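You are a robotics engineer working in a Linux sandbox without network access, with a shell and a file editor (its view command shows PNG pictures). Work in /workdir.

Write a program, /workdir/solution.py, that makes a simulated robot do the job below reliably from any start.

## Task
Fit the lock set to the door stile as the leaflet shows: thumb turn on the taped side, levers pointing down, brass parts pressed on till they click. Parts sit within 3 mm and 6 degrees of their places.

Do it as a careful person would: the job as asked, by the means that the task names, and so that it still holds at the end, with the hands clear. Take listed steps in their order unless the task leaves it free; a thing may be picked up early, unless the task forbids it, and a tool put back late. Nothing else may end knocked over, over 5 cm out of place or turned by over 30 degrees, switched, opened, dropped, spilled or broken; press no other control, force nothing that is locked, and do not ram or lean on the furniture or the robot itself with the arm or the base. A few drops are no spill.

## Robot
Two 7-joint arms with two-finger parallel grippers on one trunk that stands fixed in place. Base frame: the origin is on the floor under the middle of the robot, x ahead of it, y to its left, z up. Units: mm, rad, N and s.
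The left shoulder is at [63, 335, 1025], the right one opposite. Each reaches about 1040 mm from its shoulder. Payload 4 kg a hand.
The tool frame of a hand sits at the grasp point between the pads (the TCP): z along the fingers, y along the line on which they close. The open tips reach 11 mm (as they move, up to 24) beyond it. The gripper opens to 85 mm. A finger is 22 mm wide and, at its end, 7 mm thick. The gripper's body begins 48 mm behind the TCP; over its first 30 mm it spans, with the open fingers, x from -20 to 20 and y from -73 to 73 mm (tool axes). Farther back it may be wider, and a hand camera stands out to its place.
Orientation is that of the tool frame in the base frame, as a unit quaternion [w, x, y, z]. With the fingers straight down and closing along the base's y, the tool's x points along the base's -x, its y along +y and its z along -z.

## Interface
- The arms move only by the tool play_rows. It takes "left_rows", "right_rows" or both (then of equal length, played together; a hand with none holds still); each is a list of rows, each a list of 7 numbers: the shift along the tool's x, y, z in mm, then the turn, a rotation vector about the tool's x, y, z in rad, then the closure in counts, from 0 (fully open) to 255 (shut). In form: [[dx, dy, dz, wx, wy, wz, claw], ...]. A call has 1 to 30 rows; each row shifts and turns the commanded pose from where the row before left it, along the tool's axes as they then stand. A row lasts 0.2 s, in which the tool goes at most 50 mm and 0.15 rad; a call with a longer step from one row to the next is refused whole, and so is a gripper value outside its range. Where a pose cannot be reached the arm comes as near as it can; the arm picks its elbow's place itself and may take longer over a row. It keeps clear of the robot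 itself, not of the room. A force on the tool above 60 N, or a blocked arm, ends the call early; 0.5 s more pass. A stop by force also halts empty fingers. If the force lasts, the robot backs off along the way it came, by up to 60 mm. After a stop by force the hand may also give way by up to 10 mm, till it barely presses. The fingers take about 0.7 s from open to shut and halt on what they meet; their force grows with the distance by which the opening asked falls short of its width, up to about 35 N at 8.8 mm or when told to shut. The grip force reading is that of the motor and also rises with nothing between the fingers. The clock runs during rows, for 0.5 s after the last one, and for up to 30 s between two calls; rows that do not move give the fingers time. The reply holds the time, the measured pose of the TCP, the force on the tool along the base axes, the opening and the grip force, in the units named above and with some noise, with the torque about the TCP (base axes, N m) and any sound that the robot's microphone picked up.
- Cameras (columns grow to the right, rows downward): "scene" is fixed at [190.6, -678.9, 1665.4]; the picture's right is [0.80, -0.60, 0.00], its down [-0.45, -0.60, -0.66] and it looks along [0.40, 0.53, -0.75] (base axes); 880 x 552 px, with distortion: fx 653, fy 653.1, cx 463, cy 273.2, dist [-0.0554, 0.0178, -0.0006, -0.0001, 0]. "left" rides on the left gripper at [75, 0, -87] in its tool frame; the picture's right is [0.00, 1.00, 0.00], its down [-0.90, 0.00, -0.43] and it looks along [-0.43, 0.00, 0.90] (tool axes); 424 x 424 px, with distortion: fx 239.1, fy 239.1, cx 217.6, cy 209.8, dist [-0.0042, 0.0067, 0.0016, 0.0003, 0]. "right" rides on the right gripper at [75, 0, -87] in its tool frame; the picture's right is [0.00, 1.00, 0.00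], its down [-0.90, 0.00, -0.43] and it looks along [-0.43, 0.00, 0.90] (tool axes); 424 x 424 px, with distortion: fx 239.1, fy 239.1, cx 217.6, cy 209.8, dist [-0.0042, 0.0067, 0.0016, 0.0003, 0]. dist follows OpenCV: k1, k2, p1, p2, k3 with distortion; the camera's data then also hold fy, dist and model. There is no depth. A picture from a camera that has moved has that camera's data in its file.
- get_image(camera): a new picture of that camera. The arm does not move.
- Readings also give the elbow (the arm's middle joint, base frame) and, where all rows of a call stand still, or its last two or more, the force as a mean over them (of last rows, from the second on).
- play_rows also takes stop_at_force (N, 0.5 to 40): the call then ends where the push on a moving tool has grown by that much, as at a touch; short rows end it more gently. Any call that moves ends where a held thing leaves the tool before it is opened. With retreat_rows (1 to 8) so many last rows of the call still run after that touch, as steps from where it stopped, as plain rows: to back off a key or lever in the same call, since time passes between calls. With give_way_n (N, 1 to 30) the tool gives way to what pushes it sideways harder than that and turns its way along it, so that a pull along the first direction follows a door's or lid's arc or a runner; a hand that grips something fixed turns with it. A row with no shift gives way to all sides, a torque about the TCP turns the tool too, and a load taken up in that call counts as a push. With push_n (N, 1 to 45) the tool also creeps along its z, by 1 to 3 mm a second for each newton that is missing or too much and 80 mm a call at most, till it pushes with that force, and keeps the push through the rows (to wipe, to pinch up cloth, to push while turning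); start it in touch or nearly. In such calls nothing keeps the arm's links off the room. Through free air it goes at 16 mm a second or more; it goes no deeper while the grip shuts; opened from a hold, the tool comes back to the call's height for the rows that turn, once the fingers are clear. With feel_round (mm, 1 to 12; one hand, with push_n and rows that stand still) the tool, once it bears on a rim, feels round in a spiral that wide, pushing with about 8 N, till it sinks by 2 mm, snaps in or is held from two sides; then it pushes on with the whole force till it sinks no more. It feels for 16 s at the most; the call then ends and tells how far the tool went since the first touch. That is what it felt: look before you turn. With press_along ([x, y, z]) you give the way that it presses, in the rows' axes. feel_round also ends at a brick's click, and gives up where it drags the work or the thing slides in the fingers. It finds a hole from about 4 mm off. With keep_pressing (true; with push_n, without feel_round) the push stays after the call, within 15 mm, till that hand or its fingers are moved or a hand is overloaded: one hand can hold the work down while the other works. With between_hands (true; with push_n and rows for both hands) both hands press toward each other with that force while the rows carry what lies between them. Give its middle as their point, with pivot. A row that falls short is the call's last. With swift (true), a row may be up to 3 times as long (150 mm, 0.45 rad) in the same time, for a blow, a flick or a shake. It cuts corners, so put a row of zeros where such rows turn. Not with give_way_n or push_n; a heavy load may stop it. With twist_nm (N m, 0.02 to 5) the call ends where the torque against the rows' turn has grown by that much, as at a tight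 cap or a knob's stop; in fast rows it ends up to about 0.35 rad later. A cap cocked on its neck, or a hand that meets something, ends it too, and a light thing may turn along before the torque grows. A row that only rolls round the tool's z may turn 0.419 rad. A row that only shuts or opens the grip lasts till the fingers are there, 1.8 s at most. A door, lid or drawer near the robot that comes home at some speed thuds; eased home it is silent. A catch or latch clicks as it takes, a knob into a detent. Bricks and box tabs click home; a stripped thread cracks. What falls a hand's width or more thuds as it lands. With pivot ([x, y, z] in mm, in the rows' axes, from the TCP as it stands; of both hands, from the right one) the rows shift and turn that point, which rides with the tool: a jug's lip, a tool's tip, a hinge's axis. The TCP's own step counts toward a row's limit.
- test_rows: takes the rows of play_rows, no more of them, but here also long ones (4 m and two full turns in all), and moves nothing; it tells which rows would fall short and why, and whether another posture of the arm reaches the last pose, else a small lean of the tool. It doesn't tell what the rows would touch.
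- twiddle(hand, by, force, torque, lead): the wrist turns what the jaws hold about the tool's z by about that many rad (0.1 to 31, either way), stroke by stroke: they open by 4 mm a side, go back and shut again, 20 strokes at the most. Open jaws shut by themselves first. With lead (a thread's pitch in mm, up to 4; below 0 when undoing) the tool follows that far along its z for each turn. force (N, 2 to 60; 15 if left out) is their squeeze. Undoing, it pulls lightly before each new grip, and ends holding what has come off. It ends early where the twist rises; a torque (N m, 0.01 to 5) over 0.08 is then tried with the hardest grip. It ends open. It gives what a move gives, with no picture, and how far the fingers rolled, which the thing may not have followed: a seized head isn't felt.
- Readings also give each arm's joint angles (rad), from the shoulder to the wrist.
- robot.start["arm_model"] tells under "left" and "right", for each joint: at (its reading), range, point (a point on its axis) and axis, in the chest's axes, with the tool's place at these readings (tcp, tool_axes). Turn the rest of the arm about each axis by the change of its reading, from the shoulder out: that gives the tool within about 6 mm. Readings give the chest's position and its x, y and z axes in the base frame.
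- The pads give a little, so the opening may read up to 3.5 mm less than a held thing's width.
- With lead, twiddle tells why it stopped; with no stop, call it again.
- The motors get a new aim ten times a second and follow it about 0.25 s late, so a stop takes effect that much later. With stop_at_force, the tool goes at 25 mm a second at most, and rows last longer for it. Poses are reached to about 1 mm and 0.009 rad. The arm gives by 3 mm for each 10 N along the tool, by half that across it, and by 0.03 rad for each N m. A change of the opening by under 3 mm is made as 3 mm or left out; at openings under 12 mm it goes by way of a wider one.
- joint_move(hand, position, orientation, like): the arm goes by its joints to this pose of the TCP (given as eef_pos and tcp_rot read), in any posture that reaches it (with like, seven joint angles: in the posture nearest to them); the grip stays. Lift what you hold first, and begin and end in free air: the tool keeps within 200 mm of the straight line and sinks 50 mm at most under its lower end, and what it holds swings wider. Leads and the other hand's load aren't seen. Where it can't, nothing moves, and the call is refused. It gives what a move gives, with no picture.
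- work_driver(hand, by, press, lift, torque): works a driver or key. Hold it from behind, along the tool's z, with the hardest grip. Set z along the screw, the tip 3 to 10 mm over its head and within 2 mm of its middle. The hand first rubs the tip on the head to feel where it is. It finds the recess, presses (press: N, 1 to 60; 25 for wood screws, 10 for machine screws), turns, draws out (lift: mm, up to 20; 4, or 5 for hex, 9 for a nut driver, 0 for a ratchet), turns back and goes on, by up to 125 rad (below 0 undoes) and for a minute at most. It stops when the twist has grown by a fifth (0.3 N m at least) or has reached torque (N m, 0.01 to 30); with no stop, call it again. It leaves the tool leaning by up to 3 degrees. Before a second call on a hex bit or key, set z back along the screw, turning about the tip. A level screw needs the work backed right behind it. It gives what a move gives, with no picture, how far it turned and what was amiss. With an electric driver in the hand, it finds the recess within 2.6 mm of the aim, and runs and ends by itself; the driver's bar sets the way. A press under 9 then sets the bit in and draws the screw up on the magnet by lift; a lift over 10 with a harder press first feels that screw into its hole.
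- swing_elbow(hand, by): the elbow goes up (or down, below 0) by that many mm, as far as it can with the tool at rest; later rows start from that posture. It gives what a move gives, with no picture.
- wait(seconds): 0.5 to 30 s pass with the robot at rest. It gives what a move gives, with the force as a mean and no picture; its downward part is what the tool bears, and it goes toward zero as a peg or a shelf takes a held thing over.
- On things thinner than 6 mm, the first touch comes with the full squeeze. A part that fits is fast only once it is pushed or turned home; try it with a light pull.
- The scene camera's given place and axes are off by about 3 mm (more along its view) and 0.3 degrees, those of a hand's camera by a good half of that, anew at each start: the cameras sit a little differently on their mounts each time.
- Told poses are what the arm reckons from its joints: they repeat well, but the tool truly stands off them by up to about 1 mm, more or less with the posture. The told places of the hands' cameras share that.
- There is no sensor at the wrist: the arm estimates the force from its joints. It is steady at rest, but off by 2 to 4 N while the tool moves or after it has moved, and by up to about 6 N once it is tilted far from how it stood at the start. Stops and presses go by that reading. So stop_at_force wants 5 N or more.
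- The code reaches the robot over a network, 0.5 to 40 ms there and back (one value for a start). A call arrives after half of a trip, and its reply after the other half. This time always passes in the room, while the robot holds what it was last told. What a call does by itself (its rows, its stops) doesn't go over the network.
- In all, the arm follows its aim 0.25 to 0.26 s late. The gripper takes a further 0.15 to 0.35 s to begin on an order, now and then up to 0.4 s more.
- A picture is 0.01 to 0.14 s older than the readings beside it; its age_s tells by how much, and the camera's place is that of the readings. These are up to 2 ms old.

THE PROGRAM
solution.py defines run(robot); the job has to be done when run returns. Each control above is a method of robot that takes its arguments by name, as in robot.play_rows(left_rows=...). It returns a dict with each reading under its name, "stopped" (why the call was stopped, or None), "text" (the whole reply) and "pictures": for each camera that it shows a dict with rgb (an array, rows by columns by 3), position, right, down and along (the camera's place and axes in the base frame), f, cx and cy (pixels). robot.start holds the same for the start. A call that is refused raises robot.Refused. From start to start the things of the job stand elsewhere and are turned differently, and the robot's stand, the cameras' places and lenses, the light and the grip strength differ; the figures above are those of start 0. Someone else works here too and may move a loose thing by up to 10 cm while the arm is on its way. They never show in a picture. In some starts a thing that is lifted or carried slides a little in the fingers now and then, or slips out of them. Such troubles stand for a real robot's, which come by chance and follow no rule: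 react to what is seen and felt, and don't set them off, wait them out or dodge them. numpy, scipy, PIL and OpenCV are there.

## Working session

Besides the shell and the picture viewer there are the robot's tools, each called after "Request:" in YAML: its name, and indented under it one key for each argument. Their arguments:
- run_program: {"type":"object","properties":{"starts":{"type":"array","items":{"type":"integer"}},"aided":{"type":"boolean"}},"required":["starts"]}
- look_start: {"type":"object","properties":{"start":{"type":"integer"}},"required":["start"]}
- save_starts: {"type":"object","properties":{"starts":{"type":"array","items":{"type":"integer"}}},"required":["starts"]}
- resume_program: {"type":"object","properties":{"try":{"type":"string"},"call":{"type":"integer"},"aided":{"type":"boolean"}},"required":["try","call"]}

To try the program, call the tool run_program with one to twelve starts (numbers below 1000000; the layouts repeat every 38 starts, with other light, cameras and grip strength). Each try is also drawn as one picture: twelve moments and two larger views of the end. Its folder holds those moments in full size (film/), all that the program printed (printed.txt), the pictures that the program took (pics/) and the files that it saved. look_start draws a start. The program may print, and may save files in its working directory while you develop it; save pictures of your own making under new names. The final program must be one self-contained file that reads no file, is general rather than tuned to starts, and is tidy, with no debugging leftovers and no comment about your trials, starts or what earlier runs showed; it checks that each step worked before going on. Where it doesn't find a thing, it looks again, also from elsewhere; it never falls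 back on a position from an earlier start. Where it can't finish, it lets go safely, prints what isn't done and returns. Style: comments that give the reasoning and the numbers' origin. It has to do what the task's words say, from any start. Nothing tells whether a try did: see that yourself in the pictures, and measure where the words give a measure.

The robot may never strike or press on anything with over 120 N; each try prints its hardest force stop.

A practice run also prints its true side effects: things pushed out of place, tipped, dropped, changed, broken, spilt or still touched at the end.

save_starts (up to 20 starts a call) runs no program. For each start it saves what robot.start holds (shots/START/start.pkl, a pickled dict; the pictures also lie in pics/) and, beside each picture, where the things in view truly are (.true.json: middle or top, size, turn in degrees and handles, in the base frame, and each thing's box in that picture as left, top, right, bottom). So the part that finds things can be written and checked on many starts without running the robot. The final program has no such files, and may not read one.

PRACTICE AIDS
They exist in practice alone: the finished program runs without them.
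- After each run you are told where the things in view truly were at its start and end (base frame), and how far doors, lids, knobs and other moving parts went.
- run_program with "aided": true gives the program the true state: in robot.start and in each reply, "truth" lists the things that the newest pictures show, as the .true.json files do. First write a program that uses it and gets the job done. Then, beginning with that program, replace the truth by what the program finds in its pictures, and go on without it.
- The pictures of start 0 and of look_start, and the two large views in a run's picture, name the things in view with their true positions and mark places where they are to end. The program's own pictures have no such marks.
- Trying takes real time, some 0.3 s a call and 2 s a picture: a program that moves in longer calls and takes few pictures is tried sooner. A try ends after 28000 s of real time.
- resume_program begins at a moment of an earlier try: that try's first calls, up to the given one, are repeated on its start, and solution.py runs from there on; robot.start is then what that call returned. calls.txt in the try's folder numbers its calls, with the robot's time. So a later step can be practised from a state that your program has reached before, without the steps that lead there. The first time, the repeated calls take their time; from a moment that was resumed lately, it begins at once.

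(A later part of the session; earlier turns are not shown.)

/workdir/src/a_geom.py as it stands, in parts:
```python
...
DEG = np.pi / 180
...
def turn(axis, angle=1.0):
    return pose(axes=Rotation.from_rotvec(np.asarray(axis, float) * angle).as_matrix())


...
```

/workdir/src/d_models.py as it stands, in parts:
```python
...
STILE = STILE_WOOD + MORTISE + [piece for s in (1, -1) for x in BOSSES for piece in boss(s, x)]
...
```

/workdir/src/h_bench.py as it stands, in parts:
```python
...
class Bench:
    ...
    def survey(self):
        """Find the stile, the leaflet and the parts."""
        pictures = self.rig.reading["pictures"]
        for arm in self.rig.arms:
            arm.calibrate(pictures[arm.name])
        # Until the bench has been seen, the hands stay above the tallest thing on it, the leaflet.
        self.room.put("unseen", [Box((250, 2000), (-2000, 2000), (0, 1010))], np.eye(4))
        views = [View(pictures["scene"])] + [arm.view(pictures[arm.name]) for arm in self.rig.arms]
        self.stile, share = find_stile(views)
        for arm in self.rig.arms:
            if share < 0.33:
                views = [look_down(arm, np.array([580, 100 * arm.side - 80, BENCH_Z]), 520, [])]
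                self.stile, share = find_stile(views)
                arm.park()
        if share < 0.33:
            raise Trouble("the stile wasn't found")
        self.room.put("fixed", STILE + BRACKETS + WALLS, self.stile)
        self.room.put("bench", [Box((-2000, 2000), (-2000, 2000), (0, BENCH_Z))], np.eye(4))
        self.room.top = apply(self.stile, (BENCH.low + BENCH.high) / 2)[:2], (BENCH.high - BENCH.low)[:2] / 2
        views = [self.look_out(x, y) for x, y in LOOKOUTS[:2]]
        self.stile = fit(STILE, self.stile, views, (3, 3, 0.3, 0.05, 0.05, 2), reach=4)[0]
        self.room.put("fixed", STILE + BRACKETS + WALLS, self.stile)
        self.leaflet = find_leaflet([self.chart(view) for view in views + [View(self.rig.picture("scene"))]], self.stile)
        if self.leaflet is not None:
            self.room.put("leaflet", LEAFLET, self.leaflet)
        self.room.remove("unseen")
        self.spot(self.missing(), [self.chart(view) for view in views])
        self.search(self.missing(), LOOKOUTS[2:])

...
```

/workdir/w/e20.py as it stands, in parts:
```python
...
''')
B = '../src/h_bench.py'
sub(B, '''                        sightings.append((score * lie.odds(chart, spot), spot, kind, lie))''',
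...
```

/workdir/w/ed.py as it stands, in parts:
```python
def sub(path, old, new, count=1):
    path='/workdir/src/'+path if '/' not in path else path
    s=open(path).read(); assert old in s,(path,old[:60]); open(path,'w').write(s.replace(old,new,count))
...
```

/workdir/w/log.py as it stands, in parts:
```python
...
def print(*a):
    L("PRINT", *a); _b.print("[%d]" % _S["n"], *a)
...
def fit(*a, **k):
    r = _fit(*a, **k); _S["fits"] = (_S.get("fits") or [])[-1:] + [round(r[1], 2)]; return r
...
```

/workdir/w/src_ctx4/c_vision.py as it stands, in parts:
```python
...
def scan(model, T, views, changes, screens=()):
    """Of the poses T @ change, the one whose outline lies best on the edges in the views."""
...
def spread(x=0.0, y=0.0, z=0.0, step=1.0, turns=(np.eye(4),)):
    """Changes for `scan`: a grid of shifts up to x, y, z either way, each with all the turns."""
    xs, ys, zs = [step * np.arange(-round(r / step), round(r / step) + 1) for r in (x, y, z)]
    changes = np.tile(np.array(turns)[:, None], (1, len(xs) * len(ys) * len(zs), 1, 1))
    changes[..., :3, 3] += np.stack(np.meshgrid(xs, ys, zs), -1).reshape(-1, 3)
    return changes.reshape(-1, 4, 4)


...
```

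```bash
cd /workdir; cat w/f.sh w/log.py w/ed.py; ls runs | tail -15; cat src/i_plan.py
```

```text
#!/bin/bash
# f.sh RUN START FROM TO WIDTH
cut -c1-$5 /workdir/runs/$1_start$2/log.txt | grep -v -E "travel|sight" | awk -v a=$3 -v b=$4 '$1>=a && $1<=b' | cut -c1-5,12- | tr -s ' '


# ======== development logging (never part of the final program) ========
import time as _time, pickle as _pickle, traceback as _tb, builtins as _b
np.set_printoptions(precision=1, suppress=True, linewidth=200)
_LOG = open("log.txt", "w"); _S = {"n": 0, "depth": 0, "rig": None, "pics": [], "job": None}
def L(*a):
    r = _S["rig"]
    _b.print("%4d %5.0f %s" % (_S["n"], r.reading["time"] if r else 0, " " * _S["depth"]) + " ".join(str(x) for x in a), file=_LOG, flush=True)
def print(*a):
    L("PRINT", *a); _b.print("[%d]" % _S["n"], *a)
def _d(D): return "%s %s" % (D[:3, 3], rotvec(D) / DEG)
def _wrap(cls, name, before=None, after=None):
    f = getattr(cls, name)
    def g(*a, **k):
        if before: L(name, before(*a, **k))
        _S["depth"] += 1
        try: r = f(*a, **k)
        finally: _S["depth"] -= 1
        if after: L(name, "->", after(r, *a, **k))
        return r
    setattr(cls, name, g)
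_order = Rig.order
def _order2(self, arm, control, **a):
    _S["rig"] = self; _S["n"] += 1
    try: return _order(self, arm, control, **a)
    except self.robot.Refused as e: _S["n"] -= 1; L("REFUSED", str(e)[:40], arm.name, np.round(arm.joints,2).tolist(), np.round(a.get("like", 0),2).tolist(), np.round(arm.other.joints,2).tolist()); raise
    finally:
        r = self.reading
        if r.get("truth"): _S["truth"] = r["truth"]
        if r.get("heard") or (r.get("stopped") and "as was asked" not in r["stopped"]): L("#", arm.name, control, r.get("heard"), r.get("stopped"))
        if "feel_round" in a: L("#", [l for l in r["text"].split("\n") if not l.startswith(("left_", "right_", "chest", "time", "stops so"))])
Rig.order = _order2
_picture = Rig.picture
def _picture2(self, c):
    _S["rig"] = self; _S["n"] += 1; r = self.robot.get_image(camera=c); _S["truth"] = r.get("truth"); return r["pictures"][c]
Rig.picture = _picture2
_view = Arm.view
def _view2(self, p):
    v = _view(self, p); job = _S["job"]; v.n = len(_S["pics"])
    _S["pics"].append(dict(n=_S["n"], arm=self.name, frame=v.frame, tool=v.screens[0][1], width=self.width, stile=job.bench.stile, truth=_S.get("truth"),
        parts=[(q.kind.name, q.at, q.held if q.arm is self else None, q.place) for q in job.bench.parts]))
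    _pickle.dump(_S["pics"], open("views.pkl", "wb")); return v
Arm.view = _view2
def _truth(part):
    t = [q for q in (_S.get("truth") or []) if isinstance(q, dict) and q.get("name", "").endswith(part.kind.name)]
    return [(q["centre"], q["yaw"], q["tilt"]) for q in t]
def _grip(p): return "%s w%.0f #%d" % (p.arm.name, p.grip.width, p.kind.grips.index(p.grip)) if p.arm else "-"
_wrap(Job, "do", lambda s, st: "======== " + st.title + " cpu %.0f" % _time.process_time())
_wrap(Bench, "survey", None, lambda r, s: "%s leaflet %s " % (_d(s.stile), None if s.leaflet is None else s.leaflet[:2, 3]) + " ".join("%s%s" % (p.kind.name, None if p.at is None else p.spot[:2, 3]) for p in s.parts))
_wrap(Bench, "find", lambda s, p: p.last, lambda r, s, p: (p.spot[:2, 3], (p.kind.lies + p.kind.falls).index(p.lie), _truth(p)))
_wrap(Bench, "refresh", None, lambda r, s, v, p, anew: ("pic%d" % v.n, None if p.at is None else (p.spot[:3, 3], round(yaw_of(p.spot) / DEG)), _truth(p)))
_sighting = Bench.sighting
def _sighting2(self, kind, lie, chart, spot, twins):
    r = _sighting(self, kind, lie, chart, spot, twins)
    if r[1] > 0.2 or _S["depth"] > 2: L("sight", kind.name, (kind.lies + kind.falls).index(lie), r[0][:2, 3], "%.2f" % r[1])
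    return r
Bench.sighting = _sighting2
_wrap(Planner, "pick", None, lambda r, s, at: r and "%.1f %s #%d z%s" % (r[0], r[1].name, s.kind.grips.index(r[2]), r[3][:3, 2]))
_wrap(Job, "pick", lambda s, p, pl: "", lambda r, s, p, pl: _grip(p))
_wrap(Job, "grasp", None, lambda r, s, p, arm, g, at: "width %.1f F%s off %s" % (arm.width, arm.force, _d(p.held @ g.T)))
_C={'lock':(0,0,-30),'faceplate':(0,0,-1.5),'long spindle':(0,0,0),'short spindle':(0,0,0),'indicator':(0,0,10.5),'thumb turn':(0,0,18.2),'rose':(0,0,5),'lever':(-45,0,29)}
_S["cases"]=[]
def _case(**k): _S["cases"].append(k); _pickle.dump(_S["cases"], open("cases.pkl", "wb"))
def _near(part, p):
    t = _truth(part); return min(t, key=lambda t: np.linalg.norm(t[0] - p)) if t else None
_hp = held_pose
def held_pose(part, view, tool, slack, screens):
    r = _hp(part, view, tool, slack, screens); held = inv(tool) @ r; c = _C[part.kind.name]; t = _near(part, apply(r, c))
    _case(f="held", pic=view.n, kind=part.kind.name, width=part.grip.width, armw=part.arm.width, held=part.held, tool=tool, at=part.arm.at, slack=slack, stile=screens[0][1] if screens else None, truth=t, out=held, nominal=inv(part.grip.T))
    L("held_pose pic%d w%.1f off %s %s" % (view.n, part.arm.width, _d(held @ part.grip.T), _S["fits"]), "" if t is None else "err %s tilt %s/%.0f" % (apply(inv(part.arm.at), t[0]) - apply(held, c), t[2], np.arccos(np.clip(r[2, 2], -1, 1)) / DEG))
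    return r
_so = stands_out
def stands_out(bench, part):
    r = "lost"
    try: r = _so(bench, part); return r
    finally:
        t = _near(part, part.last); n = len(_S["pics"]) - 1
        _case(f="out", pic=n, kind=part.kind.name, place=part.place, truth=t, out=r, hands=[(a.name, a.at, a.width) for a in bench.rig.arms])
        L("stands_out pic%d %s %s %s" % (n, r if r == "lost" else round(r, 1), _S["fits"], t))
_si = stile_in
def stile_in(bench, views, screens=()):
    r = _si(bench, views, screens); L("sight stile pic%d %s %s" % (views[-1].n, _d(r), _S["fits"][-1])); return r
_wrap(Job, "centre_spindle", lambda s, p, pl: _state(p.arm), lambda r, s, p, pl: _state(p.arm))
for _n in ("hand_over", "set_down", "back_up", "secure", "recover"): _wrap(Job, _n, lambda *a: "")
def _ins(s, p, st, goal): _S["goal"] = (s, p, goal); return _grip(p)
_wrap(Job, "insert", _ins)
_lu = Job.line_up
def _lu2(s, p, goal): _S["place"] = _lu(s, p, goal); return _S["place"]
Job.line_up = _lu2
def _state(arm):
    s, p, goal = _S.get("goal") or (None, None, None)
    if p is None or p.arm is not arm or "place" not in _S: return "%s at %s F%s w%.1f" % (arm.name, arm.at[:3, 3], arm.force - arm.idle_force, arm.width)
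    G = _S["place"]
    sp = [(q["name"][0], q["centre"][1]) for q in (_S.get("truth") or []) if isinstance(q, dict) and "spindle" in q["name"] and abs(q["centre"][2] - 863) < 3]
    return "%s F%s w%.1f %s" % (_d(inv(G) @ arm.at @ p.held), (arm.force - arm.idle_force) @ G[:3, :3], arm.width, sp)
_wrap(Arm, "creep", None, lambda r, arm, *a: "%s %s" % (r, _state(arm)))
_wrap(Arm, "push", None, lambda r, arm, way, f: "%s %s" % (f, _state(arm)))
_wrap(Arm, "rub", None, lambda r, arm, way, f, **k: "%s %s %s" % (f, k or "", _state(arm)))
_wrap(Arm, "tare", None, lambda r, arm: "%s %s" % (arm.idle_force, _state(arm)))
_wrap(Arm, "travel", None, lambda r, arm, T, then=(), ask=True: "%s %s q%s" % (arm.name, T[:3, 3].round(), arm.joints))
_fit = fit
def fit(*a, **k):
    r = _fit(*a, **k); _S["fits"] = (_S.get("fits") or [])[-1:] + [round(r[1], 2)]; return r
_init = Job.__init__
def _init2(self, robot): _S["job"] = self; _init(self, robot); _S["rig"] = self.rig
Job.__init__ = _init2
_run = run
def run(robot):
    try: _run(robot)
    except Exception: L(_tb.format_exc()); _b.print(_tb.format_exc()[-600:])
    L("END", [(q["name"], q["centre"]) for q in _S.get("truth") or []])
    _b.print("time", _S["rig"].reading["time"], "calls", _S["n"], "cpu %.0f" % _time.process_time())
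def sub(path, old, new, count=1):
    path='/workdir/src/'+path if '/' not in path else path
    s=open(path).read(); assert old in s,(path,old[:60]); open(path,'w').write(s.replace(old,new,count))
def between(path, a, b, new):
    path='/workdir/src/'+path if '/' not in path else path
    s=open(path).read(); i=s.index(a); j=s.index(b,i) if b else len(s); open(path,'w').write(s[:i]+new+s[j:])
029_start515
030_start515
031_start515
032_start524
032_start525
032_start526
032_start527
032_start528
032_start529
032_start530
032_start531
032_start532
032_start533
032_start534
032_start535
# ---------------------------------------------------------------------------
# Choosing arms and grips.  Costs are about 0 for an easy pose and 1 for a strained one.
# ---------------------------------------------------------------------------

HOVER, NEAR = 120.0, 45.0  # how far back along the fingers the hand stops to look at a part
STAND_OFF = 55.0  # how far before its entry a part is first held, with the boss still in view
LEEWAY = 12.0  # how much wider than a part the fingers open
UPRIGHT = -np.cos(50 * DEG)  # a hand goes down to the bench at 50 degrees off upright at most
HAND_OVER, RELAY = 5.0, 15.0  # what it costs to pass a part on in the air, or by way of the bench


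def approach(T, *distances):
    return [T @ shift(z=-distance) for distance in distances]


def camera_below(T):
    """A camera above the hand sees the stile's top and stays clear of the bench."""
    return 0.3 * (1 - T[2, 0])


def works_on(arm, frame):
    """Each arm keeps to its own face of the stile; the top is open to both."""
    return arm.side * frame[1, 2] > -0.5


class Planner:
    """The ways to bring one part to one place."""

    def __init__(self, bench, part, place):
        self.bench, self.room, self.arms = bench, bench.room, bench.rig.arms
        self.part, self.kind, self.place = part, part.kind, place
        self.finals, self.meetings = {}, {}
        for arm, grip in itertools.product(self.arms, self.kind.grips):
            way = grip.final and self.way_in(arm, grip)
            if way:
                self.finals[arm, grip] = way[0] + grip.cost
        if not self.finals:
            raise Trouble("no hand can get at its place")

    def cost(self, arm, route, grip):
        tightness = self.room.tightness(route[::-1], (grip.width + LEEWAY, grip.width), self.part)
        return tightness + arm.effort(route) if np.isfinite(tightness) else np.inf

    def way_down(self, arm, T, grip):
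        """The cost of going down to a pose on the bench."""
        return self.cost(arm, approach(T, HOVER, 80, NEAR, 20, 0), grip) if T[2, 2] < UPRIGHT else np.inf

    def way_in(self, arm, grip):
        """Cost and pose (stile's frame) of the best among the part's like poses at its place."""
        options = []
        for goal in (self.place @ like for like in self.kind.turns):
            heights = self.kind.entry + STAND_OFF, self.kind.entry, self.kind.short
            route = [self.bench.stile @ goal @ shift(z=z) @ grip.T for z in heights]
            route[0] = shift(y=arm.side * self.kind.peek) @ route[0]
            if works_on(arm, goal):
                options.append((self.cost(arm, route, grip) + camera_below(route[0]), goal))
        return cheapest(options)

    def meeting(self, giver, hold):
        """Cost, the giver's pose, the part's like turn and the taker's grip for a hand-over."""
        if (giver, hold) not in self.meetings:
            # Over the bench and beside the stile, so that a part that slips falls on nothing.
            x, y = self.bench.stile[:2, 3]
            middle = (max(x - 120, 430), y - np.copysign(max(abs(y), 110), y), 1060)
            options = []
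            for (taker, grip), like in itertools.product(sorted(self.finals, key=self.finals.get), self.kind.turns):
                if taker is giver or len(options) >= 60:
                    continue
                T = inv(hold.T) @ like @ grip.T
                if min(between(placed(pose_, hand_balls(grip.width + LEEWAY)), hand_balls(width))
                       for pose_ in approach(T, 0, 25, 50) for width in (hold.width, hold.width + LEEWAY)) < 2:
                    continue
                # Each hand comes from its own side, and together they point down or ahead.
                common = Z + T[:3, 2] + 1e-3 * X
                both = aim((0, 0, 0), common, Z - T[:3, 2])
                for pitch, yaw in itertools.product((0, 30, 60, -30), (0, 25, -25)):
                    tool = (pose(middle) @ turn(Z, yaw * DEG) @ turn(Y, -pitch * DEG)
                            @ aim((0, 0, 0), -Z, -giver.side * Y) @ inv(both))
                    cost = giver.effort(approach(tool, 0, 70))
                    if np.isfinite(cost):
                        cost += taker.effort(approach(tool @ T, 80, 0)) + 0.003 * (abs(pitch) + abs(yaw))
                    if np.isfinite(cost):
                        options.append((cost + self.finals[taker, grip], tool, like, grip))
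            self.meetings[giver, hold] = cheapest(options)
        return self.meetings[giver, hold]

    def pick(self, at):
        """Cost, arm, grip and tool pose with which to take the part up where it lies `at`."""
        def least(arm, grip):
            onward = self.finals.get((arm, grip), HAND_OVER + min(self.finals.values()))
            return grip.cost + self.part.failures.count((arm, grip)) + onward

        options = [(np.inf,)]
        for arm, grip in sorted(itertools.product(self.arms, self.kind.grips), key=lambda pair: least(*pair)):
            if least(arm, grip) > min(option[0] for option in options) - 0.1:
                break
            way = cheapest((self.way_down(arm, T, grip), T) for T in (at @ like @ grip.reach for like in self.kind.turns))
            if way:
                cost = way[0] + least(arm, grip)
                if (arm, grip) not in self.finals:
                    cost += self.meeting(arm, grip)[0] if self.meeting(arm, grip) else RELAY - HAND_OVER
                options.append((cost, arm, grip, way[1]))
        return cheapest(options)

    def way_out(self, arm):
        """Poses by which a part that has just been gripped is lifted, and then one in free air.

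        It goes straight up by 45 mm, as the lock stands 32 mm deep in its holder, but first aside
        where a fitted part overhangs it.
        """
        def route(aside):
            return [shift(z=3) @ arm.aimed, shift(*aside, 3) @ arm.aimed, shift(*aside, 45) @ arm.aimed, shift(*aside) @ arm.haven]

        def crowding(aside):
            """How much nearer to things it comes than it is now."""
            poses = [blend(a, b, share) for a, b in itertools.pairwise([arm.aimed] + route(aside)) for share in np.linspace(0, 1, 10)]
            gaps = self.room.gap(np.array([placed(T, arm.carried()) for T in poses]), skip=["bench"])
            return np.maximum(min(gaps[0] - 2, 2) - gaps, 0).sum()

        def cost(aside):
            return crowding(aside) + (arm.strain(route(aside)) + np.linalg.norm(aside) / 30 if aside.any() else 0)

        asides = [far * roll[:2, 0] for far in (30, 60, 90) for roll in rolls(12)] if crowding(np.zeros(2)) else []
        return route(min([np.zeros(2)] + asides, key=cost))

    def resting_places(self, arm, grip):
        """Lies, spots and tool poses in which the arm could put the part down, the easiest first."""
        for lie in self.kind.lies + self.kind.falls:
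            hold = min((lie.T @ like @ grip.T for like in self.kind.turns), key=lambda T: T[2, 2])
            # Fingers that reach past the part meet the bench first, and it falls the last few mm.
            hold[2, 3] += max(4.5 - placed(hold, finger_balls(grip.width))[:, 2].min(), 0)
            for spots in self.bench.free_spots(self.part, lie) if hold[2, 2] < UPRIGHT and not lie.stand else ():
                costs = [self.way_down(arm, spot @ hold, grip) for spot in spots]
                yield from [(lie, spots[i], spots[i] @ hold) for i in np.argsort(costs)[:3] if costs[i] < 2]

    def relay(self, arm, grip):
        """A resting place, if possible one from which the part can be brought straight to its place."""
        places = list(itertools.islice(self.resting_places(arm, grip), 15))
        if not places:
            raise Trouble("there is no room to put it down")
        return next((place for place in places if (self.pick(place[1] @ place[0].T) or [np.inf])[0] < RELAY), places[0])


def touch_pose(bench, part, frame):
    """The arm and the tool's pose (stile's frame) for the finger tips on the button of a part at `frame`."""
    point, width = part.kind.button
    options = []
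    for grip, roll in itertools.product(pinches((0, 0, 0), -Z, Y, width, (0, 15, -15, 30, -30)), rolls(4)[:2]):
        T = frame @ pose(point) @ roll @ grip.T
        route = [bench.stile @ frame @ shift(z=z) @ inv(frame) @ T for z in (80, 0)]
        # Tips that lie flat on the part are the surest, so leaning counts threefold.
        cost = (bench.room.tightness(route[1:], [width], part) + bench.room.tightness(route[:1], [OPEN], part)
                + 3 * grip.cost + camera_below(route[0]))
        options += [(cost + arm.effort(route) + 0.2 * gap(arm.at, route[0])[1] + 0.5 * (gap(arm.at, route[0])[0] > 200), arm, T)
                    for arm in bench.rig.arms if works_on(arm, frame) and np.isfinite(cost)]
    if not cheapest(options):
        raise Trouble(f"no hand can press on the {part.kind.name}")
    return cheapest(options)[1:]
```

```bash
cd /workdir; cd w; PYTHONPATH=. python - <<'E'
from ed import *
sub('h_bench.py','''        self.stile = fit(STILE, self.stile, views, (3, 3, 0.3, 0.05, 0.05, 2), reach=4)[0]
''','''        self.stile = scan(STILE, self.stile, views, spread(10, 10, 0, 2, [turn(Z, a * DEG) for a in range(-3, 4)]))
        self.stile = fit(STILE, self.stile, views, (3, 3, 0.3, 0.05, 0.05, 2), reach=4)[0]
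''')
E
cd ..; grep -n -E "========|PRINT|snap|pop|thud" runs/032_start534/log.txt | cut -c1-150 | tr -s ' ' | tail -50
```

```text
179: 170 271 do ======== long spindle cpu 33
216: 245 384 do ======== faceplate cpu 38
246: 292 448 # right play_rows snap None
252: 296 452 do ======== indicator cpu 42
280: 362 553 # left play_rows snap stopped in row 9 (left hand): the force on the tool changed by as much as was asked; the commanded pose now li
286: 368 562 do ======== thumb turn cpu 48
310: 421 634 # right play_rows snap stopped in row 9 (right hand): the force on the tool changed by as much as was asked; the commanded pose now 
316: 426 641 do ======== right rose cpu 52
355: 500 750 # right play_rows snap stopped in row 9 (right hand): the force on the tool changed by as much as was asked; the commanded pose now 
361: 508 764 do ======== left rose cpu 60
392: 571 856 # left play_rows snap None
449: 653 991 PRINT The rose sits in its place, but no click was heard.
450: 653 991 do ======== right lever cpu 69
485: 732 1122 # right play_rows snap stopped in row 9 (right hand): the force on the tool changed by as much as was asked; the commanded pose now 
492: 739 1132 do ======== left lever cpu 77
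504: 754 1158 PRINT left lever: it slipped out of the fingers
555: 840 1275 # left play_rows snap stopped in row 9 (left hand): the force on the tool changed by as much as was asked; the commanded pose now li
557: 841 1276 # left play_rows pop None
558: 842 1278 do ======== indicator cpu 92
570: 861 1305 do ======== thumb turn cpu 94
582: 885 1341 do ======== right lever cpu 95
594: 902 1369 do ======== left lever cpu 96
668: 998 1545 # left play_rows snap stopped in row 9 (left hand): the force on the tool changed by as much as was asked; the commanded pose now li
670: 999 1546 # left play_rows pop None
671:1000 1548 do ======== indicator cpu 106
683:1017 1574 do ======== thumb turn cpu 108
695:1033 1606 do ======== right lever cpu 110
707:1054 1634 do ======== left lever cpu 111
761:1103 1745 PRINT left lever: it slipped out of the fingers
819:1181 1898 # left play_rows snap stopped in row 9 (left hand): the force on the tool changed by as much as was asked; the commanded pose now li
821:1182 1900 # left play_rows pop None
822:1183 1902 do ======== indicator cpu 132
834:1205 1932 do ======== thumb turn cpu 134
846:1221 1960 do ======== right lever cpu 135
858:1243 1993 do ======== left lever cpu 136
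931:1341 2156 # left play_rows snap stopped in row 9 (left hand): the force on the tool changed by as much as was asked; the commanded pose now li
933:1342 2157 # left play_rows pop None
934:1343 2160 do ======== indicator cpu 147
946:1361 2186 do ======== thumb turn cpu 149
958:1377 2215 do ======== right lever cpu 150
970:1397 2246 do ======== left lever cpu 151
1044:1495 2423 # left play_rows snap stopped in row 8 (left hand): the force on the tool changed by as much as was asked; the commanded pose now l
1046:1496 2424 # left play_rows pop None
1047:1497 2426 do ======== indicator cpu 162
1059:1519 2456 do ======== thumb turn cpu 163
1071:1535 2485 do ======== right lever cpu 165
1083:1557 2518 do ======== left lever cpu 165
1157:1660 2697 # left play_rows snap stopped in row 9 (left hand): the force on the tool changed by as much as was asked; the commanded pose now l
1159:1661 2698 # left play_rows pop None
1162:1665 2712 PRINT Not done: indicator, thumb turn, right lever, left lever
```

```bash
cd /workdir; w/f.sh 032 534 500 654 200 | head -120
```

```text
 500 # right play_rows snap stopped in row 9 (right hand): the force on the tool changed by as much as was asked; the commanded pose now lies on the row's line, as far along as the tool got
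 500 push -> 24 right at [ 580.4 -106.2 863.2] F[ 0.6 0. -0.2] w16.4
 501 secure 
 508 stands_out pic72 -0.9 [0.77, 0.77] ([581.0, -77.0, 863.0], -180.0, 90)
 508 do ======== left rose cpu 60
 508 pick 
 508 pick -> 0.3 left #0 z[-0. -0. -1.]
 513 refresh -> ('pic73', (array([585.8, 209.4, 739.8]), 20), [([586.0, 210.0, 745.0], 59.0, 0), ([581.0, -77.0, 863.0], -180.0, 90)])
 517 refresh -> ('pic74', (array([585.3, 209.4, 741. ]), 23), [([586.0, 210.0, 745.0], 59.0, 0), ([581.0, -77.0, 863.0], -180.0, 90)])
 519 creep -> False left at [585.4 209.7 762.5] F[-0.4 1.6 -0.3] w62.4
 530 grasp -> width 49.6 F[-1.1 -1. -1. ] off [ 1.2 0. -0.4] [ 0. -0.3 0. ]
 532 pick -> left w50 #0
 532 insert left w50 #0
 546 held_pose pic77 w49.2 off [-2. -0. 1.] [ 0. -1.1 -0. ] [0.59, 0.58] err [ 1.7 0.6 -0.3] tilt 90/89
 551 held_pose pic79 w48.8 off [-2.2 -0. 1.6] [ 0. -1.1 -0. ] [0.64, 0.64] err [ 2.1 -0. -0.6] tilt 91/90
 551 back_up 
 559 tare -> [0. 2.4 2.2] right at [ 581.2 -145.8 866. ] F[0. 0. 0.] w0.0
 560 creep -> False right at [ 581. -128.6 866.2] F[0.5 0.2 0.5] w0.0
 567 tare -> [-1. -1.9 -1.3] [ 0. -0.1 36.6] [ 0.1 -0.2 0.1] F[0. 0. 0.] w48.8 [('l', -50.0), ('s', -49.0)]
 568 creep -> True [ 0.4 -0.2 1.1] [ 0. -0.3 0.1] F[-0.7 -0.3 1.2] w48.8 [('l', -50.0), ('s', -49.0)]
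 569 push -> 24 [ 1.1 -0.7 -1.5] [-0. -0.6 0. ] F[-0.7 0.4 3.5] w48.8 [('l', -50.0), ('s', -49.0)]
 570 push -> 38 [ 0.7 -0.3 -2.4] [-0.1 -0.7 -0.2] F[-1.7 0.7 4. ] w48.8 [('l', -50.0), ('s', -49.0)]
 571 # left play_rows snap None
 572 secure 
 579 stands_out pic81 -0.4 [0.53, 0.53] ([581.0, -23.0, 863.0], -180.0, 90)
 588 tare -> [-1. -2.3 0.2] left at [581.2 17.1 862.4] F[0. 0. 0.] w20.0
 589 creep -> False left at [580.8 5.9 862.2] F[-2.9 8.3 0.7] w20.4
 590 push -> 24 left at [581.7 5.9 862.6] F[0.3 2.7 1.1] w21.6
 591 push -> 38 left at [581.2 5.8 862.6] F[-2.4 3.7 0. ] w23.2
 592 rub -> 10 {'circling': 2.5} left at [582.6 6.2 862.4] F[ 0.1 10. -0.3] w17.2
 593 push -> 24 left at [581.9 5.9 862.3] F[-1. 4.5 1.1] w17.2
 594 push -> 38 left at [581.6 5.9 862.6] F[-1.2 4.4 0.7] w17.2
 595 secure 
 598 stands_out pic83 -0.5 [0.53, 0.53] ([581.0, -23.0, 863.0], -180.0, 90)
 606 tare -> [-1.2 -4. -0.3] left at [580.6 17.1 862.1] F[0. 0. 0.] w20.0
 607 creep -> False left at [580.7 6.1 862.1] F[-0.7 8.5 1.9] w20.0
 608 push -> 24 left at [581.6 5.8 861.7] F[-2.2 4.9 0.8] w22.8
 609 push -> 38 left at [585.7 6. 861.6] F[-1.4 7.4 -0.1] w19.2
 610 rub -> 10 {'circling': 2.5} left at [586.8 6. 861.2] F[-0.3 9.2 0.5] w19.2
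 611 push -> 24 left at [586.5 6. 861.1] F[-2.2 6.7 1.7] w18.8
 612 push -> 38 left at [585.9 6.1 861.2] F[-4.1 8.6 1.2] w15.2
 613 secure 
 616 stands_out pic85 -0.2 [0.52, 0.52] ([581.0, -23.0, 863.0], -180.0, 90)
 624 tare -> [-0.8 -2.6 0. ] left at [581.4 18.1 862.7] F[0. 0. 0.] w20.0
 625 creep -> False left at [582. 6.1 862.9] F[-2.1 6.5 -0.7] w20.0
 626 push -> 24 left at [582.4 6.3 862.6] F[0.5 3.8 0.8] w19.2
 627 push -> 38 left at [584.7 6.4 862.8] F[-1. 0.5 0.4] w17.6
 628 rub -> 10 {'circling': 2.5} left at [587.7 5.7 861.4] F[-1. 10.4 -0.7] w20.4
 629 push -> 24 left at [586.3 5.8 861.8] F[-1.8 2.4 0.4] w23.6
 630 push -> 38 left at [586.6 6.1 862.1] F[-2.1 4. -0.1] w17.2
 631 secure 
 634 stands_out pic87 -0.2 [0.55, 0.55] ([581.0, -23.0, 863.0], 180.0, 90)
 643 tare -> [-2.1 -2.7 -0.2] left at [580.4 17.3 861.9] F[0. 0. 0.] w20.0
 644 creep -> False left at [580.8 6. 861.6] F[0. 7.8 0.2] w20.0
 645 push -> 24 left at [582.6 6.4 861.8] F[ 0.9 3.8 -0.2] w18.8
 646 push -> 38 left at [581.1 6.1 861.9] F[-0.3 3. 0.5] w16.8
 647 rub -> 10 {'circling': 2.5} left at [581.5 6. 861.7] F[-2.5 9.3 1.5] w17.2
 648 push -> 24 left at [581.3 6. 861.8] F[-0.3 4.6 1.3] w16.8
 649 push -> 38 left at [581.2 6. 861.9] F[0.1 5.5 0.4] w16.8
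 650 secure 
 653 stands_out pic89 0.0 [0.5, 0.5] ([581.0, -23.0, 863.0], -180.0, 90)
 653 PRINT The rose sits in its place, but no click was heard.
 653 do ======== right lever cpu 69
 653 pick 
 653 pick -> 5.8 left #7 z[-0. 0. -1.]
```

```bash
cd /workdir; w/f.sh 032 534 654 920 200 | head -150
```

```text
 660 refresh -> ('pic90', (array([585.8, 43.8, 739.6]), -30), [([586.0, 44.0, 749.0], 150.0, 90), ([526.0, -187.0, 749.0], -147.0, 90)])
 664 refresh -> ('pic91', (array([585.2, 43.6, 739.4]), -30), [([586.0, 44.0, 749.0], 150.0, 90), ([526.0, -187.0, 749.0], -147.0, 90)])
 666 creep -> False left at [581.6 67.8 765.4] F[1.4 2.7 0.6] w30.8
 669 grasp -> width 18.8 F[-2.6 0.5 1.1] off [-0.1 0. -0.6] [0. 0.1 0. ]
 671 pick -> left w19 #7
 671 hand_over 
 677 held_pose pic92 w18.8 off [ 0.3 3.1 -1.6] [-0.2 -0.3 0.2] [0.73, 0.71] err [ 1.1 -2.7 0.9] tilt 47/47
 680 creep -> False right at [ 441.4 41.3 1057.7] F[-0.2 -0.1 1.2] w30.8
 685 grasp -> width 18.8 F[0.1 2.5 2.2] off [-0.5 0. -0.3] [0. 0.2 0. ]
 688 insert right w19 #3
 702 held_pose pic95 w18.8 off [-1. -0.1 -3.9] [-0. 0.5 0. ] [0.83, 0.83] err [-0. -0.1 0.2] tilt 90/90
 707 held_pose pic97 w18.8 off [-0.5 -0.1 -3.1] [-0. 0.4 0. ] [0.82, 0.82] err [ 0.2 -0.3 -0.8] tilt 90/90
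 707 back_up 
 716 tare -> [-0.3 -2.1 0.1] left at [580.7 45.1 862.5] F[0. 0. 0.] w0.0
 717 creep -> False left at [580.8 28.4 862.3] F[-0.2 1. 0.3] w0.0
 730 tare -> [0.7 4.7 3.8] [ 0.3 0.1 28. ] [-0. -0.1 -0.1] F[0. 0. 0.] w18.8 [('l', -51.0), ('s', -49.0)]
 731 creep -> True [-0.7 -0.7 2.4] [-0. 0.1 -0.1] F[-1.3 -0.5 2.1] w18.8 [('l', -50.0), ('s', -49.0)]
 732 # right play_rows snap stopped in row 9 (right hand): the force on the tool changed by as much as was asked; the commanded pose now lies on the row's line, as far along as the tool got
 732 push -> 24 [-0.9 -1.1 0.9] [-0.2 0.3 -0.1] F[-1.3 -2.5 1.8] w18.8 [('l', -50.0), ('s', -49.0)]
 733 creep -> False left at [581.4 23.9 863.2] F[-0.5 2.8 0.1] w0.0
 735 secure 
 739 stands_out pic99 0.4 [0.62, 0.62] ([581.0, -111.0, 818.0], 179.0, 90)
 739 do ======== left lever cpu 77
 739 pick 
 739 pick -> 5.8 right #78 z[-0. -0. -1.]
 744 refresh -> ('pic100', (array([ 525.9, -186.1, 739.5]), 32), [([581.0, -111.0, 818.0], 179.0, 90), ([526.0, -187.0, 749.0], -147.0, 90)])
 748 refresh -> ('pic101', (array([ 525.9, -186.7, 739.3]), 32), [([581.0, -111.0, 818.0], 179.0, 90), ([526.0, -187.0, 749.0], -147.0, 90)])
 750 creep -> False right at [ 522.9 -211.2 764.8] F[-0.4 -4.7 -2.5] w30.8
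 753 grasp -> width 18.8 F[ 0.2 -0.2 0.6] off [ 0.5 0. -0.2] [ 0. -0.2 0. ]
 754 # right play_rows None stopped in row 5 (right hand): the held thing left the tool; the commanded pose is now the measured one
 754 PRINT left lever: it slipped out of the fingers
 754 recover 
 758 find [ 524. -210.6 810. ]
 762 find -> (array([ 517. , -185.3]), 1, [([581.0, -111.0, 818.0], 179.0, 90), ([514.0, -183.0, 749.0], -150.0, 90)])
 762 pick 
 762 pick -> 5.8 right #78 z[-0. 0. -1.]
 765 refresh -> ('pic103', (array([ 514.4, -182.1, 739.4]), 30), [([581.0, -111.0, 818.0], 179.0, 90), ([514.0, -183.0, 749.0], -150.0, 90)])
 769 refresh -> ('pic104', (array([ 514.7, -182.5, 739.4]), 30), [([581.0, -111.0, 818.0], 179.0, 90), ([514.0, -183.0, 749.0], -150.0, 90)])
 771 creep -> False right at [ 511. -206.7 764.4] F[ 0.3 -4.5 -3.1] w30.8
 780 grasp -> width 18.8 F[ 1.7 -0.2 -0.8] off [-0. 0. -0.3] [0. 0.1 0. ]
 782 pick -> right w19 #78
 782 hand_over 
 789 held_pose pic105 w18.8 off [-1. -2. -1.8] [-3.2 -2. 0. ] [0.81, 0.8] err [1.3 0.6 0.3] tilt 43/44
 792 creep -> False left at [ 442.9 82.1 1057.6] F[-1.4 0.2 -1. ] w30.4
 803 grasp -> width 18.8 F[-1.1 -3.2 -0.9] off [-0.1 0. -0.3] [ 0. -0. 0.]
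 806 insert left w19 #3
 819 held_pose pic108 w18.8 off [-1.2 -0. -3.1] [-0. 0.7 0. ] [0.52, 0.52] err [0.7 0.8 1.4] tilt 90/91
 824 held_pose pic110 w18.8 off [-1.7 -0.1 -0.4] [-0. 0.1 0. ] [0.73, 0.73] err [ 2.5 1.1 -1.2] tilt 89/89
 829 tare -> [-0.3 -1.2 -0.6] [-0. 0. 28.3] [ 0.1 -0. -0.1] F[0. 0. 0.] w18.8 [('l', -54.0), ('s', -49.0)]
 830 creep -> False [-0.7 1. 2.5] [ 0.1 0.2 -0.1] F[ 1. 0.7 -0.5] w18.8 [('l', -54.0), ('s', -49.0)]
 830 centre_spindle [-0.7 1. 2.5] [ 0.1 0.2 -0.1] F[ 1. 0.7 -0.5] w18.8 [('l', -54.0), ('s', -49.0)]
 839 centre_spindle -> [-0.5 1.7 2.3] [-0.7 -0.1 0.2] F[ 0.3 -4.8 1.8] w18.8 [('l', -50.0), ('s', -49.0)]
 840 # left play_rows snap stopped in row 9 (left hand): the force on the tool changed by as much as was asked; the commanded pose now lies on the row's line, as far along as the tool got
 840 push -> 24 [-1.2 1.1 -0.1] [-0.8 -0. -0. ] F[ 2.1 -3.6 0.4] w18.8 [('l', -51.0), ('s', -49.0)]
 841 # left play_rows pop None
 842 do ======== indicator cpu 92
 842 secure 
 854 tare -> [-0.4 -2.6 -0.4] left at [658.5 28.7 862.8] F[0. 0. 0.] w0.0
 855 creep -> False left at [658.2 17. 862.6] F[-1.9 5.4 0.8] w0.0
 856 push -> 24 left at [657.9 17. 862.3] F[-0.8 2.7 0.4] w0.0
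 857 push -> 38 left at [658.5 17. 862.1] F[0.5 3.9 0.4] w0.0
 858 secure 
 861 stands_out pic112 -0.1 [0.64, 0.64] ([659.0, -17.0, 863.0], -180.0, 90)
 861 do ======== thumb turn cpu 94
 861 secure 
 876 tare -> [1.4 3.9 4.2] right at [ 657. -143.5 863.8] F[0. 0. 0.] w0.0
 877 creep -> False right at [ 657.5 -132.8 864. ] F[-2.9 -7.2 0.8] w0.0
 878 push -> 24 right at [ 657.5 -132.8 864.1] F[-1.7 -4. 0.7] w0.0
 879 push -> 38 right at [ 657.8 -132.8 864.1] F[-2. -4. -0.1] w0.0
 880 secure 
 885 stands_out pic114 0.4 [0.54, 0.54] ([659.0, -91.0, 863.0], 14.0, 90)
 885 do ======== right lever cpu 95
 885 secure 
 894 tare -> [-0.8 4.2 2.9] right at [ 580. -175.1 858.6] F[0. 0. 0.] w0.0
 895 creep -> False right at [ 580.1 -161.1 858.5] F[ 1.3 -1.8 1. ] w0.0
 896 push -> 24 right at [ 579. -161. 858.8] F[-0.9 -1.9 1. ] w0.0
 897 push -> 38 right at [ 579.6 -160.5 859. ] F[-11.9 -35.4 8.1] w0.0
 898 secure 
 902 stands_out pic116 0.5 [0.63, 0.63] ([581.0, -111.0, 818.0], 179.0, 90)
 902 do ======== left lever cpu 96
 902 secure 
 910 tare -> [-0.5 -1.5 0.1] left at [580.8 74.1 855.5] F[0. 0. 0.] w0.0
 911 creep -> False left at [580.7 59.6 855.3] F[-0.5 -0.1 -1.7] w0.0
 912 push -> 24 left at [580.5 43.2 856. ] F[ 1.8 0. -0.4] w0.0
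 913 push -> 38 left at [581.1 23.6 855.6] F[-2.3 8.7 0. ] w0.0
 914 secure 
```

```bash
cd /workdir; python - <<'E'
import pickle
P=pickle.load(open('runs/032_start534/views.pkl','rb'))
for i in range(105,122):
    p=P[i]; print(i,p['n'],p['arm'],[(q['name'],q['centre'],q['yaw'],q['tilt']) for q in (p['truth'] or []) if isinstance(q,dict) and ('lever' in q['name'] or 'rose' in q['name'] or 'long' in q['name'])])
E
sed -n 836,846p runs/032_start534/calls.txt | cut -c1-400; ls runs/032_start534
```

```text
105 789 left [('long spindle', [581.0, -54.0, 863.0], 90.0, 0), ('lever rose', [581.0, -23.0, 863.0], -180.0, 90), ('lever rose', [581.0, -77.0, 863.0], -180.0, 90), ('door lever', [581.0, -111.0, 818.0], 179.0, 90), ('door lever', [480.0, 62.0, 1037.0], -12.0, 43)]
106 809 left [('long spindle', [581.0, -54.0, 863.0], 90.0, 0), ('lever rose', [581.0, -23.0, 863.0], -180.0, 90), ('lever rose', [581.0, -77.0, 863.0], -180.0, 90), ('door lever', [581.0, -111.0, 818.0], 179.0, 90), ('door lever', [580.0, 96.0, 819.0], -170.0, 90)]
107 817 left [('long spindle', [581.0, -54.0, 863.0], 90.0, 0), ('lever rose', [581.0, -23.0, 863.0], -180.0, 90), ('lever rose', [581.0, -77.0, 863.0], -180.0, 90), ('door lever', [581.0, -111.0, 818.0], 179.0, 90), ('door lever', [580.0, 96.0, 819.0], -169.0, 90)]
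108 819 right [('long spindle', [581.0, -54.0, 863.0], 90.0, 0), ('lever rose', [581.0, -23.0, 863.0], -180.0, 90), ('lever rose', [581.0, -77.0, 863.0], -180.0, 90), ('door lever', [580.0, 96.0, 819.0], -169.0, 90)]
109 822 left [('long spindle', [581.0, -54.0, 863.0], 90.0, 0), ('lever rose', [581.0, -23.0, 863.0], -180.0, 90), ('lever rose', [581.0, -77.0, 863.0], -180.0, 90), ('door lever', [584.0, 39.0, 818.0], 125.0, 89)]
110 824 right [('long spindle', [581.0, -54.0, 863.0], 90.0, 0), ('lever rose', [581.0, -23.0, 863.0], -180.0, 90), ('lever rose', [581.0, -77.0, 863.0], -180.0, 90), ('door lever', [584.0, 39.0, 819.0], 124.0, 89)]
111 846 left [('long spindle', [581.0, -51.0, 863.0], 90.0, 0), ('lever rose', [581.0, -23.0, 863.0], 180.0, 90), ('lever rose', [581.0, -77.0, 863.0], -180.0, 90), ('door lever', [640.0, 91.0, 749.0], -97.0, 90)]
112 861 right [('long spindle', [581.0, -51.0, 863.0], 90.0, 0), ('lever rose', [581.0, -23.0, 863.0], 180.0, 90), ('lever rose', [581.0, -77.0, 863.0], -180.0, 90), ('door lever', [581.0, -111.0, 818.0], 179.0, 90), ('door lever', [640.0, 91.0, 749.0], -97.0, 90)]
113 865 right [('long spindle', [581.0, -51.0, 863.0], 90.0, 0), ('lever rose', [581.0, -23.0, 863.0], 180.0, 90), ('lever rose', [581.0, -77.0, 863.0], -180.0, 90), ('door lever', [581.0, -111.0, 818.0], 179.0, 90), ('door lever', [640.0, 91.0, 749.0], -97.0, 90)]
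114 885 right [('long spindle', [581.0, -51.0, 863.0], 90.0, 0), ('lever rose', [581.0, -23.0, 863.0], 180.0, 90), ('lever rose', [581.0, -77.0, 863.0], -180.0, 90), ('door lever', [581.0, -111.0, 818.0], 179.0, 90), ('door lever', [640.0, 91.0, 749.0], -97.0, 90)]
115 888 right [('long spindle', [581.0, -51.0, 863.0], 90.0, 0), ('lever rose', [581.0, -23.0, 863.0], 180.0, 90), ('lever rose', [581.0, -77.0, 863.0], -180.0, 90), ('door lever', [581.0, -111.0, 818.0], 179.0, 90), ('door lever', [640.0, 91.0, 749.0], -97.0, 90)]
116 902 right [('long spindle', [581.0, -51.0, 863.0], 90.0, 0), ('lever rose', [581.0, -23.0, 863.0], 180.0, 90), ('lever rose', [581.0, -77.0, 863.0], -180.0, 90), ('door lever', [581.0, -111.0, 818.0], 179.0, 90), ('door lever', [640.0, 91.0, 749.0], -97.0, 90)]
117 906 left [('long spindle', [581.0, -51.0, 863.0], 90.0, 0), ('lever rose', [581.0, -23.0, 863.0], 180.0, 90), ('lever rose', [581.0, -77.0, 863.0], -180.0, 90), ('door lever', [581.0, -111.0, 818.0], 179.0, 90), ('door lever', [640.0, 91.0, 749.0], -97.0, 90)]
118 917 right [('long spindle', [581.0, -54.0, 863.0], 90.0, 0), ('lever rose', [581.0, -23.0, 863.0], 180.0, 90), ('lever rose', [581.0, -77.0, 863.0], -180.0, 90), ('door lever', [581.0, -111.0, 818.0], 179.0, 90), ('door lever', [640.0, 91.0, 749.0], -97.0, 90)]
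119 921 right [('long spindle', [581.0, -54.0, 863.0], 90.0, 0), ('lever rose', [581.0, -23.0, 863.0], 180.0, 90), ('lever rose', [581.0, -77.0, 863.0], -180.0, 90), ('door lever', [581.0, -111.0, 818.0], 179.0, 90), ('door lever', [640.0, 91.0, 749.0], -97.0, 90)]
120 925 right [('long spindle', [581.0, -54.0, 863.0], 90.0, 0), ('lever rose', [581.0, -23.0, 863.0], 180.0, 90), ('lever rose', [581.0, -77.0, 863.0], -180.0, 90), ('door lever', [581.0, -111.0, 818.0], 179.0, 90), ('door lever', [640.0, 91.0, 749.0], -97.0, 90)]
121 930 left [('long spindle', [581.0, -54.0, 863.0], 90.0, 0), ('lever rose', [581.0, -23.0, 863.0], 180.0, 90), ('lever rose', [581.0, -77.0, 863.0], -180.0, 90), ('door lever', [581.0, -111.0, 818.0], 179.0, 90), ('door lever', [640.0, 91.0, 749.0], -97.0, 90)]
836 1269.0 s play_rows
837 1270.3 s play_rows
838 1271.2 s play_rows
839 1272.5 s play_rows
840 1274.9 s play_rows
841 1276.0 s play_rows
842 1278.1 s play_rows
843 1281.0 s play_rows
844 1282.3 s play_rows
845 1283.2 s play_rows
846 1283.2 s get_image
calls.txt
cases.pkl
film
film.png
log.txt
pics
printed.txt
solution.py
views.pkl
```

```bash
cd /workdir; for r in runs/032_start5* ; do echo $r; grep -A4 "centre_spindle ->" $r/log.txt | cut -c1-130 | tr -s ' ' | grep -E "centre|push|pop" | head -6; done
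```

```text
runs/032_start524
 946 1580 centre_spindle -> [-0.4 0.9 5.4] [-0.8 0.1 0.4] F[ 2.5 -8.6 3.7] w18.8 [('l', -49.0), ('s', -50.0)]
 947 1582 push -> 24 [-0.3 -0.8 -0.4] [-0.6 0.4 0.5] F[ 3.3 -5.6 20.1] w18.8 [('l', -48.0), ('s', -50.0)]
runs/032_start525
 716 1127 centre_spindle -> [-0.5 0.5 3.6] [-0.4 0.1 -0.1] F[ -0.6 -11.4 5.4] w19.2 [('l', 101.0), ('s', 102.0)]
 717 1129 push -> 24 [-1.1 0.2 -1.7] [0.1 0.4 0.3] F[ -0.4 -18.4 25.2] w19.2 [('l', 99.0), ('s', 102.0)]
runs/032_start526
 696 1111 centre_spindle -> [-0.1 0.9 8.5] [-0.4 -0.3 0.1] F[ 1.8 -1.9 5.3] w19.1 [('l', 37.0)]
 697 1113 push -> 24 [-0.3 -0.3 -0.8] [ 0. -0.1 0.4] F[ 3.2 -1.2 16.6] w19.1 [('l', 46.0)]
 699 1118 # right play_rows pop None
runs/032_start527
 714 1089 centre_spindle -> [0.4 1.5 5.1] [-0.8 -0.1 0.3] F[ 0. -6.2 2.4] w18.9 [('l', -99.0), ('s', -100.0)]
 715 1092 push -> 24 [ 0.2 -0.5 -0.8] [-0.7 0.1 0.5] F[ 0.5 -3.7 17.6] w19.2 [('l', -99.0), ('s', -100.0)]
runs/032_start528
 757 1144 centre_spindle -> [0.1 2. 3.7] [-0.4 0.2 0. ] F[ 2.3 -3.7 1.4] w18.7 [('l', -1.0), ('s', 1.0)]
 758 1146 push -> 24 [-0.2 0.4 0.2] [-0.2 0.2 0.2] F[ 2. 1.4 22.9] w18.7 [('l', 2.0), ('s', 1.0)]
runs/032_start529
1074 1834 centre_spindle -> [-0.4 1.8 4.4] [-0.6 0.4 0.2] F[-2.2 -5.7 1.2] w19.2 [('l', -98.0), ('s', -101.0)]
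1075 1836 push -> 24 [-1. -0.3 -0.8] [-0.7 0.8 0.4] F[ 0.3 -3.4 19.3] w19.2 [('l', -98.0), ('s', -101.0)]
runs/032_start530
 752 1230 centre_spindle -> [-0.1 2. 3.9] [-0.7 0.2 0. ] F[-0.7 -5.7 2.9] w18.6 [('l', 100.0)]
 753 1233 push -> 24 [ 0.2 0.2 -0.9] [-0.3 0.1 0.3] F[ 2.9 -1.3 23.1] w18.6 [('l', 101.0)]
runs/032_start531
runs/032_start532
 713 1131 centre_spindle -> [-0.7 2.8 3.7] [-0.5 0.3 0.2] F[ 0.5 -4.8 2.8] w18.8 [('l', -100.0), ('s', -99.0)]
 714 1134 push -> 24 [-1.8 1.9 -0.8] [-0.4 0.2 0.2] F[ 0.5 -2.8 0.4] w18.8 [('l', -102.0), ('s', -99.0)]
runs/032_start533
runs/032_start534
 839 1272 centre_spindle -> [-0.5 1.7 2.3] [-0.7 -0.1 0.2] F[ 0.3 -4.8 1.8] w18.8 [('l', -50.0), ('s', -49.0)]
 840 1275 push -> 24 [-1.2 1.1 -0.1] [-0.8 -0. -0. ] F[ 2.1 -3.6 0.4] w18.8 [('l', -51.0), ('s', -49.0)]
 841 1276 # left play_rows pop None
 997 1542 centre_spindle -> [-0.6 0.6 1.4] [-0.8 -0.2 0.1] F[-0.2 -4.3 2.6] w18.8 [('l', -49.0), ('s', -49.0)]
 998 1545 push -> 24 [-1. -0.1 -0.1] [-0.9 -0.1 0.1] F[-0.3 -1.2 2. ] w18.8 [('l', -49.0), ('s', -49.0)]
 999 1546 # left play_rows pop None
runs/032_start535
 800 1330 centre_spindle -> [-0.8 1.4 3.3] [-0.7 0.1 0.2] F[-1.2 -5.6 2.2] w18.8 [('l', -300.0), ('s', -298.0)]
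 801 1333 push -> 24 [-1. -0.2 0. ] [-0.6 0.1 0.3] F[ 0.1 -3. 2.6] w18.8 [('l', -301.0), ('s', -298.0)]
```

```bash
cd /workdir; cat w/lv.py | head -30; ls runs/032_start534/film; python w/lv.py 032_start534 2>&1 | tail -2; cat w/x2.py
```

```text
# lv.py RUN size cols [o] start:idx,idx ...
from dev import *
run,size,cols=sys.argv[1],int(sys.argv[2]),int(sys.argv[3]); ov='o' in sys.argv; ims=[]
for a in sys.argv[4:]:
    if a=='o': continue
    st,idx=a.split(':'); lg=Log(run,st)
    for i in idx.split(','):
        v=lg[int(i)]; im=overlay(v,items(v) if ov else [],S=2); cv2.putText(im,f'{st}:{i}',(10,40),0,1.3,(255,0,255),3); ims.append(im)
tile(ims,cols,size)
00_0s.png
01_62s.png
02_149s.png
03_236s.png
04_372s.png
05_706s.png
06_873s.png
07_1202s.png
08_1486s.png
09_1830s.png
10_2509s.png
11_2712s.png
                                  ~~~~~~~~^^^
IndexError: list index out of range
import numpy as np
from scipy.spatial.transform import Rotation as Rot
HAND, H0, CS = "left", 3.9, [(0.15,22,0,0),(0.15,22,1.5,0),(0.15,22,-1.5,0),(0.15,22,0,1.5),(0.15,22,0,-1.5),(0.15,32,0,0),(0.15,32,1.5,0),(0.15,32,-1.5,0),(0.15,8,0,0),(0.15,8,1.5,0),(0.15,8,-1.5,0),(0.2,26,0,0),(0.2,26,1.5,0),(0.2,26,-1.5,0)]
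def run(robot):
    side = 1 if HAND == "left" else -1
    S = {"r": robot.start}
    def p(): return np.array(S["r"][HAND + "_eef_pos"])
    def R():
        w, x, y, z = S["r"][HAND + "_tcp_rot"]; return Rot.from_quat([x, y, z, w]).as_matrix()
    p0, R0 = p(), R()
    def h(): return H0 + side * (p() - p0)[1]
    def T(): return np.array(S["r"][HAND + "_wrist_torque"])
    def F(): return np.array(S["r"][HAND + "_ft_force"])
    def move(d=(0, 0, 0), w=(0, 0, 0), n=1, rest=2, about=None, **o):
        r = R(); row = np.r_[np.array(d, float) @ r / n, np.array(w, float) @ r / n, 255].tolist()
        if about is not None: o["pivot"] = (np.array(about) @ r).tolist()
        S["r"] = robot.play_rows(**{HAND + "_rows": [row] * n + [[0] * 6 + [255]] * rest}, **o)
    def sp(): return [q["centre"][1] for q in S["r"].get("truth") or [] if isinstance(q, dict) and "long" in q["name"]][0]
    def to(height):
        for _ in range(4):
            if abs(h() - height) > 0.5: move((0, side * (height - h()), 0), n=3)
    move(); T0, F0 = T(), F()
    for c, z, dx, dz in CS:
        about = (0, -side * (45 - z), 0)
        s0, h0 = sp(), h()
        move((dx, 0, dz), w=(0, 0, c), n=4, about=about)
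        a, f, s1, h1 = Rot.from_matrix(R() @ R0.T).as_rotvec()[2], F() - F0, sp(), h()
        to(h0 + 4.5)
        s2, f2, h2 = sp(), F() - F0, h()
        to(H0 - 1.0)
        s3 = sp()
        move((-dx, 0, -dz), w=(0, 0, -c), n=4, about=about)
        print("c%.2f z%d d%.1f,%.1f a%.3f F%.0f,%.0f s %.0f %.0f %.0f %.0f %.0f h %.1f %.1f %.1f F%.0f,%.0f x%.1f" % (c, z, dx, dz, a, f[0], f[2], s0, s1, s2, s3, sp(), h0, h1, h2, f2[0], f2[1], (p() - p0)[0]), S["r"].get("heard") or "")
```

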